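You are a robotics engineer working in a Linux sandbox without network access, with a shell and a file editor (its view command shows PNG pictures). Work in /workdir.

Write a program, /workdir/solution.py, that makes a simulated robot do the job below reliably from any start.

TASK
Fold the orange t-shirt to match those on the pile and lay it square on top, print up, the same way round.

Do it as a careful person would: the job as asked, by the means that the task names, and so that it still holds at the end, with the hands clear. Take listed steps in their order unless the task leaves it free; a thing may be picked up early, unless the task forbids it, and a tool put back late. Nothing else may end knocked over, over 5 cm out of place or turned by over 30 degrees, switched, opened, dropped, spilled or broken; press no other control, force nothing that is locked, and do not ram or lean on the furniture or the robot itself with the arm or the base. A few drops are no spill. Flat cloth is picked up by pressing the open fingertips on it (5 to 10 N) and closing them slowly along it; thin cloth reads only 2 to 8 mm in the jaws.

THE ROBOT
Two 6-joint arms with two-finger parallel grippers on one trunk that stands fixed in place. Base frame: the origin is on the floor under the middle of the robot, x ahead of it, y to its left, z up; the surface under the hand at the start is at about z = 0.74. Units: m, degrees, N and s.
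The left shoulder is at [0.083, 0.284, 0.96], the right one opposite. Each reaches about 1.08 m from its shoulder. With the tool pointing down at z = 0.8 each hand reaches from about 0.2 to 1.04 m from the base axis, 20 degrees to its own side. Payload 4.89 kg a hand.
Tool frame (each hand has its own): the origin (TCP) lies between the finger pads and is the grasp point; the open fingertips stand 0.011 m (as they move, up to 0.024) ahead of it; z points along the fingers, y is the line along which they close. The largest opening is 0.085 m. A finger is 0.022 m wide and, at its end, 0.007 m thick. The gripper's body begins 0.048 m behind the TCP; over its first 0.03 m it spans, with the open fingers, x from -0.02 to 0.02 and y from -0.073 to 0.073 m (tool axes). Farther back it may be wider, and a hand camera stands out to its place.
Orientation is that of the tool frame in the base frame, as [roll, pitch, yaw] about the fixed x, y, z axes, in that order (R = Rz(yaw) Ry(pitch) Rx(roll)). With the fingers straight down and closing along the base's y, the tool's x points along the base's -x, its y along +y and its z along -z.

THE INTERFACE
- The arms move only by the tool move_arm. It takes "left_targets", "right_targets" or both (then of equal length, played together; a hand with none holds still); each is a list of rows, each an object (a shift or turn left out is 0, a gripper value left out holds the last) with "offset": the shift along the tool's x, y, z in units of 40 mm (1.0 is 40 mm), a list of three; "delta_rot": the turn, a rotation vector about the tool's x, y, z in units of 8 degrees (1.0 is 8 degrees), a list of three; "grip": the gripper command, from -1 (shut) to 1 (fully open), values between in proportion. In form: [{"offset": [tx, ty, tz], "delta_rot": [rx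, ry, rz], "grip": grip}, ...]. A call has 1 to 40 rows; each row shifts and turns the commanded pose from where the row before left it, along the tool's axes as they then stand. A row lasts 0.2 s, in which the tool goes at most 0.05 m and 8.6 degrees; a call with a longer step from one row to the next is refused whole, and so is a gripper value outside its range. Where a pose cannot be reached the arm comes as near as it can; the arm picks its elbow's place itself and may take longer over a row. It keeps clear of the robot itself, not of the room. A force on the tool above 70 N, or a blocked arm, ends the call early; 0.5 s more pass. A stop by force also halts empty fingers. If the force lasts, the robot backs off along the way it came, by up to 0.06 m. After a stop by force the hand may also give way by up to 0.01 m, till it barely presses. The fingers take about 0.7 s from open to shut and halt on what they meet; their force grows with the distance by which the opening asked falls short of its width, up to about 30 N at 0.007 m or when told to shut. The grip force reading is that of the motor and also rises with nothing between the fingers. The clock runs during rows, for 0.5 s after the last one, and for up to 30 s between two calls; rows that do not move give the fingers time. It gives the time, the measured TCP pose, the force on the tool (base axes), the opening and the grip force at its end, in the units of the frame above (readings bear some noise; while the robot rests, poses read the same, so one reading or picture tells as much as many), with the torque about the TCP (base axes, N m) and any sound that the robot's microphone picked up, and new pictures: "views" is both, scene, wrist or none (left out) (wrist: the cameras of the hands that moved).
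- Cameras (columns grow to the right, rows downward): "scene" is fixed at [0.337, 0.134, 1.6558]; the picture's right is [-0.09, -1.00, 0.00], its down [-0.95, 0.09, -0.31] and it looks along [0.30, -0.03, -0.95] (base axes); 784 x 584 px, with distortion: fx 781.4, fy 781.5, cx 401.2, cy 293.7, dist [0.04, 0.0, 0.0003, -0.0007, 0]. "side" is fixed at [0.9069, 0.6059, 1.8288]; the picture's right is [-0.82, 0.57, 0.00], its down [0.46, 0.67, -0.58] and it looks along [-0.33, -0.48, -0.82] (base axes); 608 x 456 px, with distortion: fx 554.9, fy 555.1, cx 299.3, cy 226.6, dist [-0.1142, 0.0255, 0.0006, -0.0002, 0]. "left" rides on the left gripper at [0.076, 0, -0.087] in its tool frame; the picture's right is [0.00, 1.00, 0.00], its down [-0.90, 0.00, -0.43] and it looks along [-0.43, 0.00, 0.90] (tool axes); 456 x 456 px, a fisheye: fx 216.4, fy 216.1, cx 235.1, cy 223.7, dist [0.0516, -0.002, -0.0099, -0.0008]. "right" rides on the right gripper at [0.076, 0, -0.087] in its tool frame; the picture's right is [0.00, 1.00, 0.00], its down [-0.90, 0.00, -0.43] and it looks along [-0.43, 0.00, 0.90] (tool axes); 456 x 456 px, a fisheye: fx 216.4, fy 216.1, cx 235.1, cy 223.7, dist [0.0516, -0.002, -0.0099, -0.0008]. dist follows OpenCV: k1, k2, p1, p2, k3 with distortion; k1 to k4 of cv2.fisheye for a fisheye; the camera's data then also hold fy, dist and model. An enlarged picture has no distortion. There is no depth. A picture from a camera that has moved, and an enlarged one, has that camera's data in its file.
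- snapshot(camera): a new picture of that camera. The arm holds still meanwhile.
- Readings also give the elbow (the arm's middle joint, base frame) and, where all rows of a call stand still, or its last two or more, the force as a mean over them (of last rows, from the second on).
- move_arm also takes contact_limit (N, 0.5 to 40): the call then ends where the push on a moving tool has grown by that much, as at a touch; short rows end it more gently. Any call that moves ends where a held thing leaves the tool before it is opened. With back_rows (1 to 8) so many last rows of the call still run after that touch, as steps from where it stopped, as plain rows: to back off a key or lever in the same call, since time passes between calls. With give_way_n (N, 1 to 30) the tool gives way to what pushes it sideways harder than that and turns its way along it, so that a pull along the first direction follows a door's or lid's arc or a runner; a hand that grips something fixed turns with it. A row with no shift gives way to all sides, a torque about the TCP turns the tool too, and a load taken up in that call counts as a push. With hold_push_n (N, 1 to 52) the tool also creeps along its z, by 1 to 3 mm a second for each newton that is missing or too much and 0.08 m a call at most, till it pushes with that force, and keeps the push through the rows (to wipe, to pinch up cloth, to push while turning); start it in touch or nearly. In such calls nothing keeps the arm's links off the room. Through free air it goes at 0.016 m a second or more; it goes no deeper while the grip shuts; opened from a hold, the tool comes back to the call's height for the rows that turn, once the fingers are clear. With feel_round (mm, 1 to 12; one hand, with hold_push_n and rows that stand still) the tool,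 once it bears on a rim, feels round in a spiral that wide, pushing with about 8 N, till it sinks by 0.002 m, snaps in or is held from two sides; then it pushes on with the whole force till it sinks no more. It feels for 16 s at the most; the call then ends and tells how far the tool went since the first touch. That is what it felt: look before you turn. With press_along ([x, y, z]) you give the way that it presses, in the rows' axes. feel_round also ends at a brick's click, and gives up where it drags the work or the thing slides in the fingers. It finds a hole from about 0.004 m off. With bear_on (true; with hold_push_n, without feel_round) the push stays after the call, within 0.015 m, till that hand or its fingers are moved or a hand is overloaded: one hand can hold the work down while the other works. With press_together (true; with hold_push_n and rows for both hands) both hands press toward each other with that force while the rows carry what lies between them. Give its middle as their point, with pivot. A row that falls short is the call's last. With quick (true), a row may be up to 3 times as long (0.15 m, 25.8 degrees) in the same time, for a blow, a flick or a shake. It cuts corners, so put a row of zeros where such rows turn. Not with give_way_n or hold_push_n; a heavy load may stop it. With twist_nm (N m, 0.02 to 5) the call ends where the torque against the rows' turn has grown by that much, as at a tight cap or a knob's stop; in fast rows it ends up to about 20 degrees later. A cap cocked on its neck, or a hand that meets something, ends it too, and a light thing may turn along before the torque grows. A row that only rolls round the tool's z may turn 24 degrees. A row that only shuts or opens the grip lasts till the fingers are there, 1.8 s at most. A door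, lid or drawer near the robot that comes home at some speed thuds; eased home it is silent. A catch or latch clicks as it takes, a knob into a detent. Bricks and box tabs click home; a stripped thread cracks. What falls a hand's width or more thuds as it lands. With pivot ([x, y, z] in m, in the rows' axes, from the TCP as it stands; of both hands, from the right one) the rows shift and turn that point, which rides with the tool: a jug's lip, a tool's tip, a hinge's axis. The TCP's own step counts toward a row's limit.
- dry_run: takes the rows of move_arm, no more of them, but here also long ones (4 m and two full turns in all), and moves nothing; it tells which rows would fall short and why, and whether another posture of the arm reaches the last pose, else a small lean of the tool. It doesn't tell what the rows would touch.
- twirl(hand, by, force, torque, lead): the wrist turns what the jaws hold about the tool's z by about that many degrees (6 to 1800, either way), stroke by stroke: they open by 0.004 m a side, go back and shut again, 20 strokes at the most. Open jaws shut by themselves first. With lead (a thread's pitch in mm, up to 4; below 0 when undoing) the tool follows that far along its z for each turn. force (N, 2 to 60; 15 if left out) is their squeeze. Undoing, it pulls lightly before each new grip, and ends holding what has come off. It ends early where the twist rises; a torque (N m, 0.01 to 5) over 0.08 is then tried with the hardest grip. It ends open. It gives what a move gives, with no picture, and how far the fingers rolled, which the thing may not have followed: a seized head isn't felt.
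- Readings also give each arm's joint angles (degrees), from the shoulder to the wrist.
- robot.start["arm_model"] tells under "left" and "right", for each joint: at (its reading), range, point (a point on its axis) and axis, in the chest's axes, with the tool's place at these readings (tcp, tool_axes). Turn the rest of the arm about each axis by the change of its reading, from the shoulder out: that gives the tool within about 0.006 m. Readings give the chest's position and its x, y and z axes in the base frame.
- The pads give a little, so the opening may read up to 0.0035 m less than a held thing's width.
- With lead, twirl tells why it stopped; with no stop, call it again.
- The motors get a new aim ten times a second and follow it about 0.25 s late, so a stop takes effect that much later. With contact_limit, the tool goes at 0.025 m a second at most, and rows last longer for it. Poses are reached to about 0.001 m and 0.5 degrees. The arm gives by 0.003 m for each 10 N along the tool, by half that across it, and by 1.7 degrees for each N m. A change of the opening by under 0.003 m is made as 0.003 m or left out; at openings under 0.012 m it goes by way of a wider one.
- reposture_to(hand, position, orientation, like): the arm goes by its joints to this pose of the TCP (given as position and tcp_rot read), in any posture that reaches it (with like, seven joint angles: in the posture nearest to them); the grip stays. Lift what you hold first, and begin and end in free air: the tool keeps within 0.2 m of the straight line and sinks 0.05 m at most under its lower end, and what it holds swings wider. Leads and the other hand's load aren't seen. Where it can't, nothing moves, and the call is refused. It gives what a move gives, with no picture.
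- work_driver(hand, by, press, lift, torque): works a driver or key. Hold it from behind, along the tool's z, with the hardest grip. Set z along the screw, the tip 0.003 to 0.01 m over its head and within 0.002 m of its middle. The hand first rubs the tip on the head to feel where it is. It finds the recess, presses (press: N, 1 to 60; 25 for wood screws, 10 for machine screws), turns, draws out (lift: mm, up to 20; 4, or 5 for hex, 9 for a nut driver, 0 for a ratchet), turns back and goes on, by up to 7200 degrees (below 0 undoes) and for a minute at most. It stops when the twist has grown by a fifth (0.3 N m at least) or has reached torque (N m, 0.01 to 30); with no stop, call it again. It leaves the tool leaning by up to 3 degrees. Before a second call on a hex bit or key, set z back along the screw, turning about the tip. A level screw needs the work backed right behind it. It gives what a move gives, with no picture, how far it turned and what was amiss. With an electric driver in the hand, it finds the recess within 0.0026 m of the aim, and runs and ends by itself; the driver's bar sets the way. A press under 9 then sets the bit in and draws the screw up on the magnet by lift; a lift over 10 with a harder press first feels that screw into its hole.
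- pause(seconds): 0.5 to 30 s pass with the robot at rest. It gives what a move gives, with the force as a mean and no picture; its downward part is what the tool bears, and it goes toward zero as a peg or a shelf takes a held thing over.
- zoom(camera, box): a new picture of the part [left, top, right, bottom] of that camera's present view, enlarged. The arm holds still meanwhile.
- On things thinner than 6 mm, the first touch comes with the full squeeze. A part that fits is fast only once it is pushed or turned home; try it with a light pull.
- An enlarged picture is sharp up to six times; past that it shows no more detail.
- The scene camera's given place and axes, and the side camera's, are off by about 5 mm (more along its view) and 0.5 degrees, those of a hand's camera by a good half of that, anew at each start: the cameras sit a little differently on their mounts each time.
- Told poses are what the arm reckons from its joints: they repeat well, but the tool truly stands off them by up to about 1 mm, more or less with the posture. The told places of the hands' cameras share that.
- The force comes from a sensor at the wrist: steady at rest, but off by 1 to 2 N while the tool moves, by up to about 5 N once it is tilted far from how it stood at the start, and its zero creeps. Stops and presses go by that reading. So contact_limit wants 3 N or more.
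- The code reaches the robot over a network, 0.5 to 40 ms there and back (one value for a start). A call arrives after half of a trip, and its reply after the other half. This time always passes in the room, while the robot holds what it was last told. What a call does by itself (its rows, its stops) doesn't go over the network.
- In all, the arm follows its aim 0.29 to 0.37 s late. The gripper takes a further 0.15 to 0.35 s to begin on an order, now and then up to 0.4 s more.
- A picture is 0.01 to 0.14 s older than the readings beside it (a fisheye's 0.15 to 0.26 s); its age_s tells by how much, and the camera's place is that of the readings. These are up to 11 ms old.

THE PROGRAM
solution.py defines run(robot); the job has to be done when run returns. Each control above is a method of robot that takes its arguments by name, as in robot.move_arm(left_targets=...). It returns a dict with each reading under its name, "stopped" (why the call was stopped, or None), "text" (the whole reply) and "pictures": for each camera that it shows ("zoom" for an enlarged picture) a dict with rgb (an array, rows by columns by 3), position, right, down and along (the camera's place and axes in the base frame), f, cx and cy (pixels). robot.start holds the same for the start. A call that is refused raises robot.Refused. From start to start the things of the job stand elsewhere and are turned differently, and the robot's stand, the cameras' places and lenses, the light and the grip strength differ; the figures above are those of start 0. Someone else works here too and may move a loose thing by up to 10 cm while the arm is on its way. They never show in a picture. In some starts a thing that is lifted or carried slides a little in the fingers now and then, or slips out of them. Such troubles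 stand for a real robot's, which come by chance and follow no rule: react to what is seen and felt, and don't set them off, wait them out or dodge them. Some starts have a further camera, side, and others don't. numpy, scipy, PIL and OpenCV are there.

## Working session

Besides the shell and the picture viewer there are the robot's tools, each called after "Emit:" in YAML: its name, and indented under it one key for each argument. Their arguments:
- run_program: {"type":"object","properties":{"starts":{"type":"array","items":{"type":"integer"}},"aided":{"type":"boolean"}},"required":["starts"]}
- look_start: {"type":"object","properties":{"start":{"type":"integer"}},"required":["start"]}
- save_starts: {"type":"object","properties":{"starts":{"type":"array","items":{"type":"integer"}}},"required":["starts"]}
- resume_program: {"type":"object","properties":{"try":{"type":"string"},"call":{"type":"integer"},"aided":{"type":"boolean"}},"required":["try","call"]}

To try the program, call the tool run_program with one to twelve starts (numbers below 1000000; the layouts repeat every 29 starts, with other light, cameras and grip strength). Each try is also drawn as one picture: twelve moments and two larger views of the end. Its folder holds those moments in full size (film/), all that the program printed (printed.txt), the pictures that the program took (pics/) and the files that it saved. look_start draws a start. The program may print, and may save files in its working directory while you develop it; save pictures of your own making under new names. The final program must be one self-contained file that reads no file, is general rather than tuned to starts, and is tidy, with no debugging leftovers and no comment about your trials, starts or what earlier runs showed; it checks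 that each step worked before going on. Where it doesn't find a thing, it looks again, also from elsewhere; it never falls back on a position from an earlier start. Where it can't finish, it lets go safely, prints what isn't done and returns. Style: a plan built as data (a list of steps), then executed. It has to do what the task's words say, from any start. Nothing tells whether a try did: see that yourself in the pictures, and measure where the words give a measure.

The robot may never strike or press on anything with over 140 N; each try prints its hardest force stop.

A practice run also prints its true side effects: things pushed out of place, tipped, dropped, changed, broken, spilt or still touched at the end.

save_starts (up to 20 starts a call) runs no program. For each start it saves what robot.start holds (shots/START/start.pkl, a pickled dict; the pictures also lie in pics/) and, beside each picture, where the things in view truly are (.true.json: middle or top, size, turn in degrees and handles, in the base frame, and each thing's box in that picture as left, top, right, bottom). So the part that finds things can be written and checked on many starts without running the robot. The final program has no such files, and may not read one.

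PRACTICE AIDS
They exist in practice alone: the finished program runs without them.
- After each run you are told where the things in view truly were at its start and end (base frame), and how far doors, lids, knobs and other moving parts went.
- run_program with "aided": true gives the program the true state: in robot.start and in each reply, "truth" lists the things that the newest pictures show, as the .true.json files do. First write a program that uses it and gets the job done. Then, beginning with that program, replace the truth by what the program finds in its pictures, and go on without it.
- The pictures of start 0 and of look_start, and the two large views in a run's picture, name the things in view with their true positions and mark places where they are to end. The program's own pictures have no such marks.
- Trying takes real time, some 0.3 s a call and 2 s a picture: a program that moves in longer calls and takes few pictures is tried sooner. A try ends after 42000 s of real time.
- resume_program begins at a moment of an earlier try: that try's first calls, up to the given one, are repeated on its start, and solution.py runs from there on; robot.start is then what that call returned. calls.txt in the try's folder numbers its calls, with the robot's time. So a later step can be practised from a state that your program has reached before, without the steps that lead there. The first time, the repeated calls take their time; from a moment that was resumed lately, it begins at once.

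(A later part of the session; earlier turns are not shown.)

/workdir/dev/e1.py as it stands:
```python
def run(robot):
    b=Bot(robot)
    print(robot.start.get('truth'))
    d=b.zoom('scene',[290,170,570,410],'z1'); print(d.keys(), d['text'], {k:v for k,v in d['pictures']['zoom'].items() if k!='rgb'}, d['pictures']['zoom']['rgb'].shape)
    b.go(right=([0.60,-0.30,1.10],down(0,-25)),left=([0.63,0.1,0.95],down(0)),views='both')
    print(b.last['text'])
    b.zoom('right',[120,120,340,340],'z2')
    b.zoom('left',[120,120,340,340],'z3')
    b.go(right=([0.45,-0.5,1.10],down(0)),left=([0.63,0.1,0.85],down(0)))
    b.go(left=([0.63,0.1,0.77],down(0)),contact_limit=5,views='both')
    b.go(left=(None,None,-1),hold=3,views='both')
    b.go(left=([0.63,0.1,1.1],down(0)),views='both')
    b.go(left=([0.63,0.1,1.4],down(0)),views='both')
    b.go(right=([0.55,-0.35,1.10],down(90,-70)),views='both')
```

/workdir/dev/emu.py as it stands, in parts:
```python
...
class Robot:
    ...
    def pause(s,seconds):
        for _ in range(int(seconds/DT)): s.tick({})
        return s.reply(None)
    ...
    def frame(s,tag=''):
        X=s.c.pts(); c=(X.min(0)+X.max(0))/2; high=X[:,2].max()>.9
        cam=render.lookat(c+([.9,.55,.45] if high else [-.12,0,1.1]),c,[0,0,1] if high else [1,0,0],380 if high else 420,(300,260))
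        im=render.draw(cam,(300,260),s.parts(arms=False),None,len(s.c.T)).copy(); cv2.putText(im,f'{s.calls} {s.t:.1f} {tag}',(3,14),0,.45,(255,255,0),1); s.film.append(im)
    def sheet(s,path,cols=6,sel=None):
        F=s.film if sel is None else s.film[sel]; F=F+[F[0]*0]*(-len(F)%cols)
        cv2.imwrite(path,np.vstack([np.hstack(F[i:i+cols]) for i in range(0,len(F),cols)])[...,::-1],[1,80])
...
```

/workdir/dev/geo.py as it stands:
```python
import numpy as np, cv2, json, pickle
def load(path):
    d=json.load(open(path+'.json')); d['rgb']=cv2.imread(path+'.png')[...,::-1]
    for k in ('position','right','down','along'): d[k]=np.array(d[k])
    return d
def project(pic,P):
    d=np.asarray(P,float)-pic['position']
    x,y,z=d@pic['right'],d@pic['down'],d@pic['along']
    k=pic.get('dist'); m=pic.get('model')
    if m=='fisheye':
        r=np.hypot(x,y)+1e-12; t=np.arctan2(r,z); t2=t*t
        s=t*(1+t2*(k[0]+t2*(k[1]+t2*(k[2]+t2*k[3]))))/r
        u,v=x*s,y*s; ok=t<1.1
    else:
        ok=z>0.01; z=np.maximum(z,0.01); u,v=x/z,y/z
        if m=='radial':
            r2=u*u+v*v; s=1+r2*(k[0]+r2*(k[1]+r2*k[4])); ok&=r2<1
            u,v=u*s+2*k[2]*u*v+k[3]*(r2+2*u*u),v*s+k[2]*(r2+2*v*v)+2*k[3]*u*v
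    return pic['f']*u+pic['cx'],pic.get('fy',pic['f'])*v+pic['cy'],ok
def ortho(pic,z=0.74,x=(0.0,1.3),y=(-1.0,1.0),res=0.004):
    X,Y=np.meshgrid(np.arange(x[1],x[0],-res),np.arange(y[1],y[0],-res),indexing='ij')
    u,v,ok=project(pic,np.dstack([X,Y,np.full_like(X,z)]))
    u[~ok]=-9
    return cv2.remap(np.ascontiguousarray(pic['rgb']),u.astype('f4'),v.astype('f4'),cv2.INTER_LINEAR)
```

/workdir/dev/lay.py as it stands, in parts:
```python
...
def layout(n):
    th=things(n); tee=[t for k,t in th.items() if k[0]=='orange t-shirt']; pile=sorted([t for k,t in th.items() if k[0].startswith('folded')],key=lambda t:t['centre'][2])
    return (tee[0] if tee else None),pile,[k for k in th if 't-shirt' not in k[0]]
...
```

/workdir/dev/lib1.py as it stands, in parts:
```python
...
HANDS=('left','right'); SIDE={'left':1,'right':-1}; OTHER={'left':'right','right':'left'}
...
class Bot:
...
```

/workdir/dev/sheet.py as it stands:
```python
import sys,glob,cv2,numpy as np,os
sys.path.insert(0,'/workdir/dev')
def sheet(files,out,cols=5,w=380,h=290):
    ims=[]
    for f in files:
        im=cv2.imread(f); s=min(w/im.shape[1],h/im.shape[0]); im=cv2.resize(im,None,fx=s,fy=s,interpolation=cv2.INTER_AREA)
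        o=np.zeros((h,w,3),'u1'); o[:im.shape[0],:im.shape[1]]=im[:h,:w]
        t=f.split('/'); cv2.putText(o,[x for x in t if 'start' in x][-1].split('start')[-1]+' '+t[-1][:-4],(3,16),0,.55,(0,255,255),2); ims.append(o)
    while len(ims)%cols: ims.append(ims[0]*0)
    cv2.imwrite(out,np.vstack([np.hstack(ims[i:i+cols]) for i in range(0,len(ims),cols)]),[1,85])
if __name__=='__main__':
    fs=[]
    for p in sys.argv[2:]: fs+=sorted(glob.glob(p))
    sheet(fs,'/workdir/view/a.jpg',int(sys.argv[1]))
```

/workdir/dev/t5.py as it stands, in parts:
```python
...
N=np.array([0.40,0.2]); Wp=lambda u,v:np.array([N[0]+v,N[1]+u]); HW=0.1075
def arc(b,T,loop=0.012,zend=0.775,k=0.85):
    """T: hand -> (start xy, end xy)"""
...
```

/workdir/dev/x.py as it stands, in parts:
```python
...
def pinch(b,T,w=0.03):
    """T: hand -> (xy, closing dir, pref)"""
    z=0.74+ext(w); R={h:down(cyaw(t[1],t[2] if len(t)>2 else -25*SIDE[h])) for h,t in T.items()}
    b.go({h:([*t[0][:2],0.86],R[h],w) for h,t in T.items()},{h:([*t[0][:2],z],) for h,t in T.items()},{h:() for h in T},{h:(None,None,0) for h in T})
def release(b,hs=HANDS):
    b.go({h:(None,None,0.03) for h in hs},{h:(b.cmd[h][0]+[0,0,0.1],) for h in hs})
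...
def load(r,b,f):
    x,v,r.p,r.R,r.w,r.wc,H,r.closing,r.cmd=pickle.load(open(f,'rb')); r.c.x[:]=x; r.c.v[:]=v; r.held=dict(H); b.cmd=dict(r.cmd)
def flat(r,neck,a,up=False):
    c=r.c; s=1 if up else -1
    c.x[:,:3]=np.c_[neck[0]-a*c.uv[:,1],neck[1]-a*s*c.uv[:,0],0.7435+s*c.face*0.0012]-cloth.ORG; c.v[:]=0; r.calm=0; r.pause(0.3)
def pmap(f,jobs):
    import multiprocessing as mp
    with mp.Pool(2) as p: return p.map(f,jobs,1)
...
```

View /workdir/view/a.jpg

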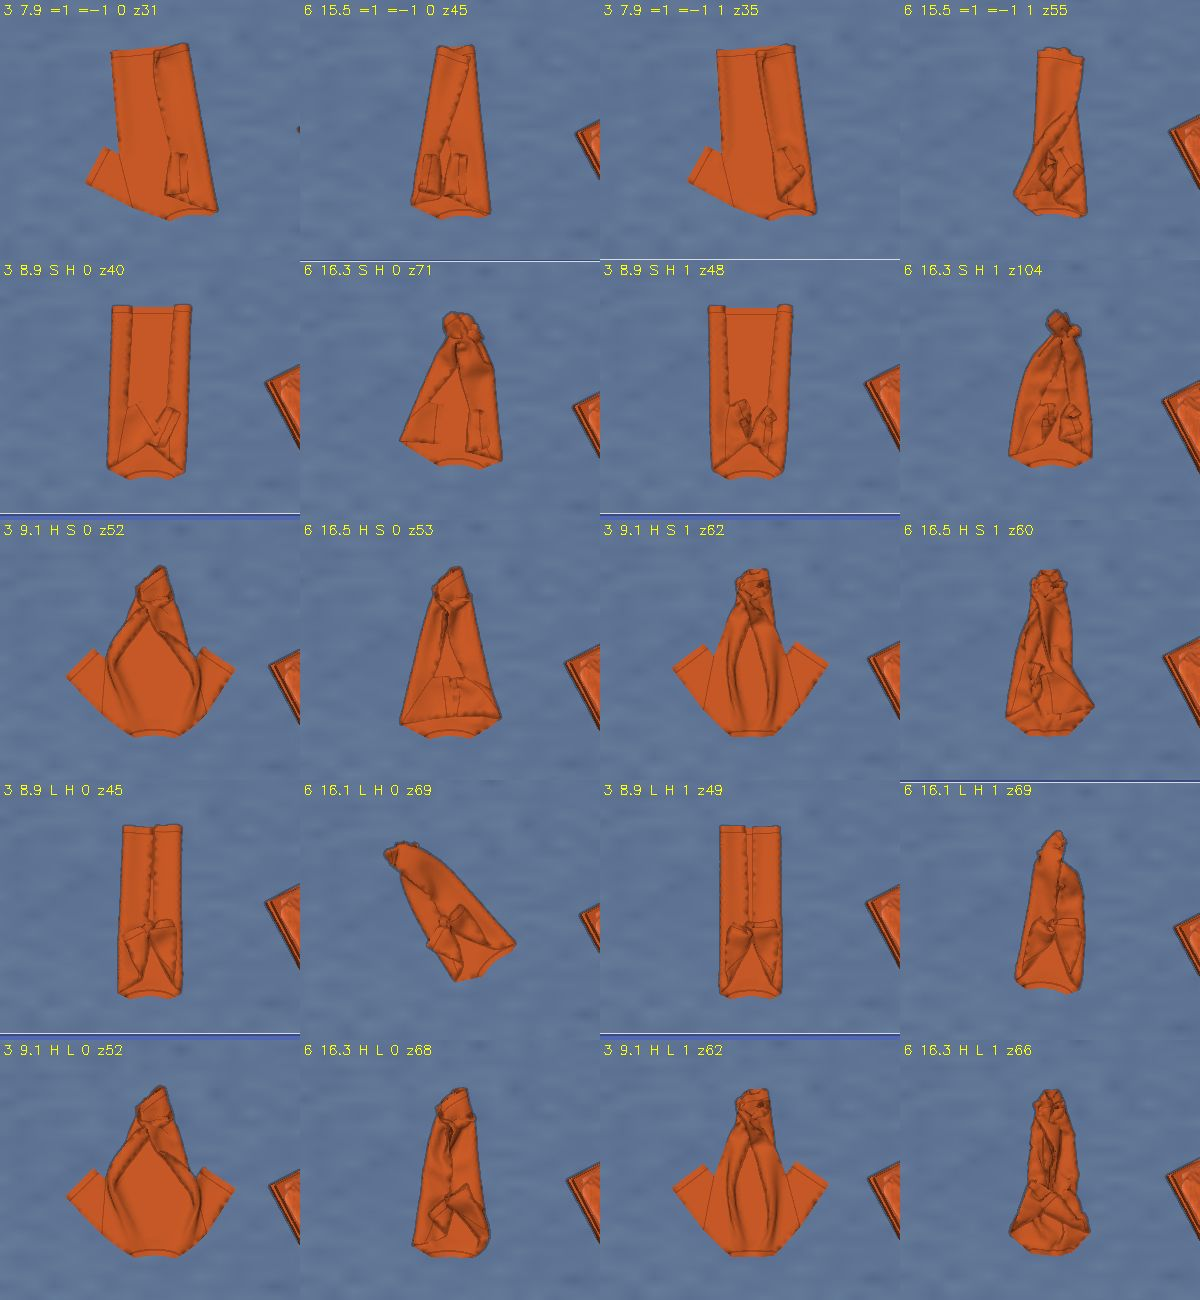

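```bash
cd /workdir/dev; cat > t7.py <<'E'
from t5 import *
P=[dict(B=1e-5,mu=0.3,mut=0.35),dict(B=4e-6,mu=0.45,mut=0.5,drag=2.5),dict(B=2e-5,mu=0.5,mut=0.6)]
def prof(r):
    X=r.c.pts(); o=[]
    for v in (.06,.15,.25,.35,.44):
        m=abs(X[:,0]-X[:,0].min()-v*np.ptp(X[:,0])/.468)<.02; y=X[m,1]-N[1]; o.append(f'{y.min()*1e3:.0f}/{y.max()*1e3:.0f}')
    return ' '.join(o)
def job(a):
    g,uend,kk,k=a
    r=emu.Robot(26,aided=True,params=P[k]); b=Bot(r); r.warn=lambda *a:0; flat(r,N,-1); out=[]
    pts={'S':(0.228,0.158),'L':(0.202,0.196),'A':(0.156,0.215),'M':(0.156,0.28)}; p=pts[g]
    T={h:(Wp(SIDE[h]*p[0],p[1]),Wp(SIDE[h]*uend,p[1])) for h in HANDS}
    pinch(b,{h:(t[0],(0,1),0) for h,t in T.items()}); arc(b,T,k=kk); release(b); r.pause(.3); p=dict(r.p); r.p={h:p[h]+[0,SIDE[h],0] for h in p}; r.frame(f'{a} z{r.c.x[:,2].max()*1e3:.0f}'); r.p=p; out.append(r.film[-1])
    print(a,prof(r),'length',(r.c.pts()[:,0].min()-N[0]).round(3),(r.c.pts()[:,0].max()-N[0]).round(3))
    return out
if __name__=='__main__': sheet(pmap(job,[(*m,k) for m in (('S',.02,.85),('S',.02,.6),('L',.03,.85),('L',.03,.6),('A',.06,1.),('M',.06,1.)) for k in (0,1,2)]),cols=6)
E
time python3 t7.py
```

```text
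('S', 0.02, 0.85, 1) -105/108 -107/109 -108/109 -109/111 -110/113 length 0.002 0.468
('S', 0.02, 0.85, 2) -116/126 -112/120 -107/112 -101/102 -96/96 length 0.001 0.468
('S', 0.02, 0.6, 2) -105/191 -105/260 -103/169 -100/168 -98/168 length 0.001 0.468
('L', 0.03, 0.85, 1) -94/95 -101/99 -109/102 -118/106 -125/110 length 0.003 0.471
('L', 0.03, 0.6, 0) -108/90 -107/94 -106/98 -104/103 -105/106 length 0.002 0.472
('L', 0.03, 0.6, 1) -113/96 -140/99 -107/102 -112/105 -119/108 length 0.003 0.472
('A', 0.06, 1.0, 0) -201/163 -260/211 -169/168 -169/168 -168/168 length -0.001 0.467
('A', 0.06, 1.0, 2) -161/152 -210/177 -168/166 -168/168 -167/168 length 0.001 0.468
('M', 0.06, 1.0, 1) -128/139 -195/207 -172/161 -168/168 -168/169 length 0.006 0.47
('S', 0.02, 0.85, 0) -109/114 -107/112 -105/108 -103/105 -102/102 length 0.002 0.468
('S', 0.02, 0.6, 0) -109/127 -109/123 -107/118 -106/111 -106/104 length 0.001 0.468
('S', 0.02, 0.6, 1) -105/109 -108/109 -110/110 -110/110 -112/112 length 0.002 0.468
('L', 0.03, 0.85, 0) -107/84 -106/88 -105/89 -103/92 -103/94 length 0.002 0.471
('L', 0.03, 0.85, 2) -110/114 -106/108 -102/103 -98/97 -94/92 length 0.001 0.468
('L', 0.03, 0.6, 2) -110/92 -108/94 -103/95 -99/97 -95/100 length 0.002 0.47
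('A', 0.06, 1.0, 1) -132/133 -181/164 -169/105 -169/96 -168/97 length 0.005 0.465
('M', 0.06, 1.0, 0) -169/201 -262/259 -196/169 -167/169 -168/168 length 0.004 0.469
('M', 0.06, 1.0, 2) -167/200 -253/259 -168/169 -168/168 -168/168 length 0.001 0.468
real	1m26.985s
user	2m44.960s
sys	0m1.009s
```

View /workdir/view/a.jpg

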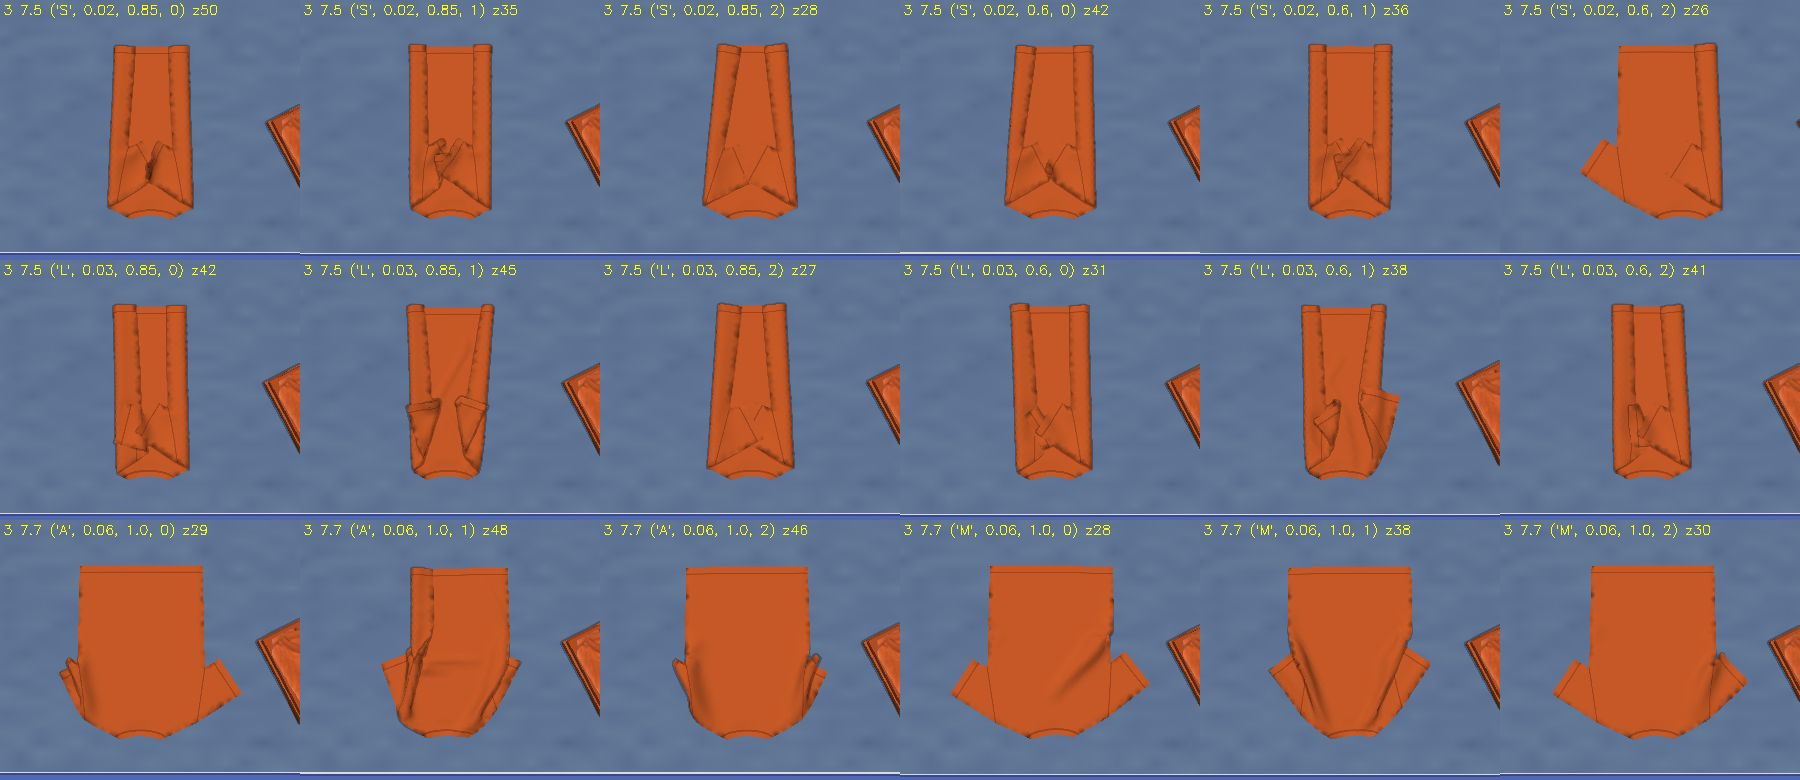

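```bash
cd /workdir; grep -n "hold_push" dev/e1.py dev/e2.py | cut -c1-260; for s in 1 24; do grep -A2 -E "pinch" runs/005_start$s/log.txt | grep -v '^--' | cut -c1-150 | head -18; done; grep -h -A4 -E " look " runs/005_start{1,26,27}/log.txt | grep tee | cut -c1-200
```

```text
dev/e2.py:37:        b.raw(**{h+'_targets':[{'grip':g} for g in np.linspace(gcmd(w),-1,5)]},hold_push_n=7,tag='holdpush')
#2 [ 168.1] t=6.0 pinch half stop=None
     left [0.4992, 0.3501, 1.0998] [180.0, 0.0, -180.0] F [0.5, 0.2, 0.6] w 0.0851 0.0 err [-0.8  0.1 -0.2]
     right [0.7651, -0.0951, 0.7668] [179.4, 0.2, -171.2] F [-1.1, 1.3, 9.8] w 0.0136 1.5 err [0.9 1.3 4.3]
#3 [ 291.5] t=7.7 pinch shut stop=None
     left [0.4993, 0.3501, 1.0997] [180.0, 0.0, -179.9] F [0.4, 0.3, 1.2] w 0.0851 0.1 err [-0.7  0.1 -0.3]
     right [0.7647, -0.0954, 0.7668] [179.7, 0.3, -171.2] F [-0.2, -0.1, 7.5] w 0.0024 20.7 err [0.5 1.  2.1]
#8 [ 723.1] t=18.8 pinch half stop=None
     left [0.6574, -0.0241, 0.7675] [179.8, 0.3, 166.9] F [0.4, 1.7, 11.5] w 0.012 2.2 err [ 0.1 -0.4  5. ]
     right [0.5797, -0.3552, 0.9786] [171.3, 18.1, 178.5] F [-0.1, -0.1, -1.4] w 0.0024 20.9 err [-0.3 -0.2 -0.1]
#9 [ 853.3] t=20.7 pinch shut stop=None
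     left [0.6569, -0.0244, 0.7678] [180.0, 0.3, 166.9] F [-0.7, 0.1, 7.5] w 0.0035 21.0 err [-0.4 -0.7  3.1]
     right [0.5797, -0.3553, 0.9786] [171.3, 18.1, 178.5] F [0.0, 0.0, -1.3] w 0.0024 20.4 err [-0.3 -0.3 -0.1]
#17 [1545.5] t=36.6 pinch half stop=None
     left [0.6165, 0.0085, 0.766] [-179.9, 0.2, 140.9] F [-1.4, -0.8, 8.7] w 0.0112 1.1 err [-0.6  0.3  3.5]
     right [0.4297, -0.397, 0.8] [179.9, -0.1, 179.9] F [0.2, -0.2, 0.0] w 0.0024 20.8 err [-0.3 -0.1  0. ]
#18 [1617.5] t=38.4 pinch shut stop=None
     left [0.6169, 0.0088, 0.7662] [179.7, 0.2, 140.9] F [0.0, 0.3, 3.6] w 0.0029 6.7 err [-0.2  0.6  1.5]
     right [0.4298, -0.397, 0.8] [179.9, -0.1, 179.9] F [0.4, -0.3, -0.1] w 0.0024 20.5 err [-0.2 -0.1  0. ]
#2 [ 128.9] t=5.8 pinch half stop=None
     left [0.6838, 0.1238, 0.7668] [-179.6, 0.4, 156.9] F [-1.2, -2.4, 9.7] w 0.0137 1.2 err [ 0.4 -1.4  4.6]
     right [0.5001, -0.35, 1.1] [180.0, 0.0, -180.0] F [0.2, 0.2, -0.1] w 0.0851 0.2 err [0.1 0.  0. ]
#3 [ 189.9] t=7.0 pinch shut stop=None
     left [0.684, 0.1247, 0.7668] [-179.8, 0.4, 156.8] F [-1.0, -1.6, 5.5] w 0.003 6.3 err [ 0.6 -0.5  2.1]
     right [0.5002, -0.35, 1.1] [180.0, 0.0, -180.0] F [0.0, 0.2, -0.3] w 0.0851 0.0 err [0.2 0.  0. ]
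#9 [ 814.0] t=21.5 pinch half stop=None
     left [0.6292, 0.373, 0.9954] [-171.2, 18.2, -178.6] F [0.2, -0.3, 0.8] w 0.003 6.2 err [-0.8  0.  -0.3]
     right [0.61, 0.0396, 0.7713] [179.7, 0.3, 176.3] F [1.1, 1.0, 19.1] w 0.0137 1.4 err [2.2 1.6 9.1]
#10 [ 936.6] t=23.3 pinch shut stop=None
     left [0.6292, 0.3729, 0.9953] [-171.2, 18.2, -178.6] F [1.0, -0.3, 0.8] w 0.003 6.0 err [-0.8 -0.1 -0.4]
     right [0.6101, 0.0391, 0.7714] [-179.9, 0.2, 176.3] F [0.0, -0.7, 15.8] w 0.0037 25.0 err [2.3 1.1 6.7]
#18 [1757.3] t=39.2 pinch half stop=None
     left [0.6681, -0.1964, 0.7688] [179.9, 0.1, -137.2] F [-3.2, 2.7, 15.7] w 0.0133 2.1 err [0.6 0.3 6.6]
     right [0.4798, -0.1375, 0.8002] [179.9, 0.4, 179.8] F [0.8, -0.3, 0.0] w 0.0037 24.6 err [-0.2 -0.1  0.2]
#19 [1854.6] t=41.0 pinch shut stop=None
     left [0.6685, -0.1972, 0.7681] [-180.0, 0.3, -137.6] F [-2.0, 0.5, 8.7] w 0.0 20.6 err [ 1.  -0.5  3.4]
     right [0.4799, -0.1376, 0.8001] [179.9, 0.4, 179.8] F [0.6, -0.1, 0.2] w 0.0037 24.9 err [-0.1 -0.2  0.1]
     tee [[0.591, -0.093, 0.746], [0.454, 0.098, 0.742], [0.626, 0.019, 0.742], [0.433, -0.397, 0.774]] [0.629, -0.265, 0.745] 0.55 0.785
     tee [[0.6, -0.283, 0.749], [0.653, 0.058, 0.75], [0.32, 0.159, 0.751], [0.381, -0.278, 0.75]] [0.388, -0.077, 0.746] 0.7 0.775
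     tee [[0.502, 0.192, 0.742], [0.535, 0.243, 0.763], [0.734, 0.122, 0.75], [0.465, 0.518, 0.779]] [0.7, 0.403, 0.742] 0.61 0.793
     tee [[0.698, 0.395, 0.751], [0.675, 0.068, 0.741], [0.375, -0.005, 0.753], [0.366, 0.512, 0.756]] [0.44, 0.255, 0.746] 0.72 0.77
     tee [[0.477, 0.149, 0.742], [0.411, 0.103, 0.764], [0.665, 0.05, 0.75], [0.428, 0.449, 0.772]] [0.657, 0.33, 0.752] 0.57 0.783
     tee [[0.645, 0.285, 0.749], [0.521, -0.004, 0.755], [0.3, -0.079, 0.758], [0.343, 0.446, 0.752]] [0.384, 0.174, 0.746] 0.63 0.779
```

```bash
cd /workdir; cat runs/007_start2/pics/003_zoom.json | cut -c1-700; echo; cat runs/007_start2/pics/002_right.json | tr -d ' \n' | cut -c1-700; python3 - <<'E'
import pickle
s=pickle.load(open('shots/2/start.pkl','rb'))
print(); print(s.keys()); print({k:(v if k!='rgb' else v.shape) for k,v in s['pictures']['left'].items()}); print(s['pictures']['scene'].get('model'))
for j in s['arm_model']['left']['joints'] if 'joints' in s['arm_model']['left'] else s['arm_model']['left'].items(): print(j)
E
python3 dev/sheet.py 3 runs/007_start2/pics/002_right.png runs/007_start2/pics/003_zoom.png runs/007_start2/pics/007_zoom.png runs/008_start22/pics/002_left.png runs/008_start22/pics/003_zoom.png runs/008_start16/pics/007_zoom.png
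```

```text
{"position": [0.7689, -0.5067, 1.187], "right": [-0.0002, 1.0, -0.001], "down": [0.9037, 0.0006, 0.4281], "along": [0.4281, -0.0009, -0.9037], "f": 106.3, "cx": 227.8, "cy": 227.8, "age_s": 0.179}

{"position":[0.7687,-0.5065,1.1875],"right":[-0.0002,1.0,-0.0011],"down":[0.9036,0.0007,0.4283],"along":[0.4283,-0.0009,-0.9036],"f":216.4,"cx":235.1,"cy":223.7,"fy":216.1,"dist":[0.0516,-0.002,-0.0099,-0.0008],"model":"fisheye","age_s":0.206}

dict_keys(['stopped', 'text', 'time', 'left_position', 'left_tcp_rot', 'left_wrist_force', 'left_ft_torque', 'left_gripper_width', 'left_grasp_force', 'left_joint angles', 'left_elbow', 'right_position', 'right_tcp_rot', 'right_wrist_force', 'right_ft_torque', 'right_gripper_width', 'right_grasp_force', 'right_joint angles', 'right_elbow', 'chest position', 'chest axes', 'pictures', 'arm_model'])
{'position': array([0.4549, 0.1789, 1.0926]), 'right': array([ 8.0e-04,  1.0e+00, -1.7e-03]), 'down': array([ 0.9026, -0.    ,  0.4303]), 'along': array([ 0.4303, -0.0018, -0.9026]), 'f': 216.4, 'cx': 235.1, 'cy': 223.7, 'fy': 216.1, 'dist': array([ 0.0516, -0.002 , -0.0099, -0.0008]), 'model': 'fisheye', 'age_s': 0.207, 'rgb': (456, 456, 3)}
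radial
('at', [12.36, 5.85, 0.0, 104.34, 110.24, 89.99, 12.29])
('range', [[-170.0, 170.0], [-95.0, 112.0], [0.0, 0.0], [2.0, 164.0], [-66.0, 273.0], [-170.0, 170.0], [-175.0, 175.0]])
('point', [[0.06, 0.42, 0.0], [0.0305, 0.2852, 0.0], [0.0305, 0.2852, 0.0], [0.1008, 0.4039, 0.4228], [0.4602, 0.3252, 0.2875], [0.433, 0.2011, 0.2875], [0.5308, 0.1797, 0.1876]])
('axis', [[0.0, 0.0, -1.0], [0.214, 0.9768, 0.0], [0.0, 0.0, 0.0], [0.214, 0.9768, 0.0], [-0.214, -0.9768, 0.0], [0.9768, -0.214, 0.0009], [-0.0008, 0.0004, 1.0]])
('slides', [False, False, False, False, False, False, False])
('tcp', [0.5309, 0.1796, 0.0456])
('tool_axes', [[-1.0, 0.0011, -0.0008], [0.0011, 1.0, -0.0004], [0.0008, -0.0004, -1.0]])
```

View /workdir/view/a.jpg

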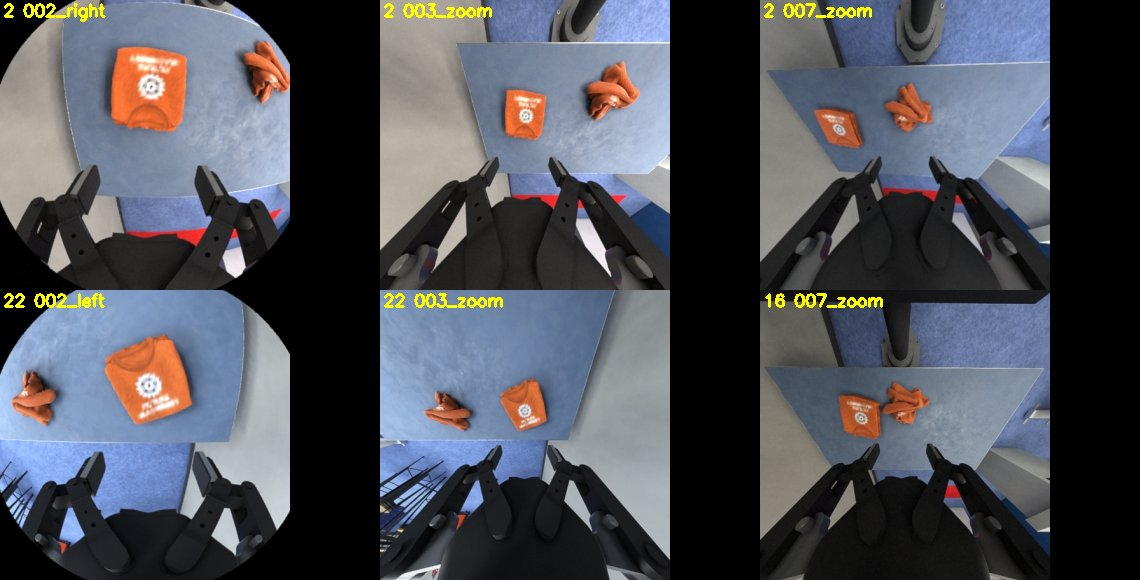

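```bash
cd /workdir; cat > dev/v3.py <<'E'
import sys; sys.path.insert(0,'/workdir/dev')
from geo import *; import glob, lay
R=sorted(glob.glob('/workdir/runs/00[78]_start*'),key=lambda s:int(s.split('start')[1]))
acc=[]
for r in R:
    n=int(r.split('start')[1]); P=lay.layout(n)[1][-1]; p=load(glob.glob(r+'/pics/002_*.png')[0][:-4]); a=np.radians(P['yaw']+90); e=np.array([np.cos(a),np.sin(a),0]); f=np.array([-e[1],e[0],0])
    S,U=np.meshgrid(np.arange(.15,-.15,-.0005),np.arange(.15,-.15,-.0005),indexing='ij'); u,v,ok=project(p,np.array([*P['centre'][:2],.802])+S[...,None]*e+U[...,None]*f)
    acc.append(cv2.remap(np.ascontiguousarray(p['rgb']),u.astype('f4'),v.astype('f4'),1)); print(n,P['size'],end='; ')
m=np.mean(acc,0).astype('u1'); out=np.hstack([m,acc[3]]).copy()
for k in range(0,1200,100): cv2.line(out,(k,0),(k,600),(0,255,0),1); cv2.line(out,(0,k),(1200,k),(0,255,0),1)
cv2.imwrite('/workdir/view/a.jpg',out[...,::-1])
E
python3 dev/v3.py
```

```text
0 [0.215, 0.244, 0.021]; 1 [0.215, 0.244, 0.021]; 2 [0.215, 0.244, 0.021]; 3 [0.215, 0.244, 0.021]; 4 [0.215, 0.244, 0.021]; 5 [0.215, 0.244, 0.021]; 6 [0.215, 0.244, 0.021]; 7 [0.215, 0.244, 0.021]; 8 [0.215, 0.244, 0.021]; 9 [0.215, 0.244, 0.021]; 10 [0.215, 0.244, 0.021]; 11 [0.215, 0.244, 0.021]; 13 [0.215, 0.244, 0.021]; 14 [0.215, 0.244, 0.021]; 15 [0.215, 0.244, 0.021]; 16 [0.215, 0.244, 0.021]; 18 [0.215, 0.244, 0.021]; 19 [0.215, 0.244, 0.021]; 21 [0.215, 0.244, 0.021]; 22 [0.215, 0.244, 0.021]; 23 [0.215, 0.244, 0.021]; 25 [0.215, 0.244, 0.021]; 26 [0.215, 0.244, 0.021]; 27 [0.215, 0.244, 0.021]; 
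```

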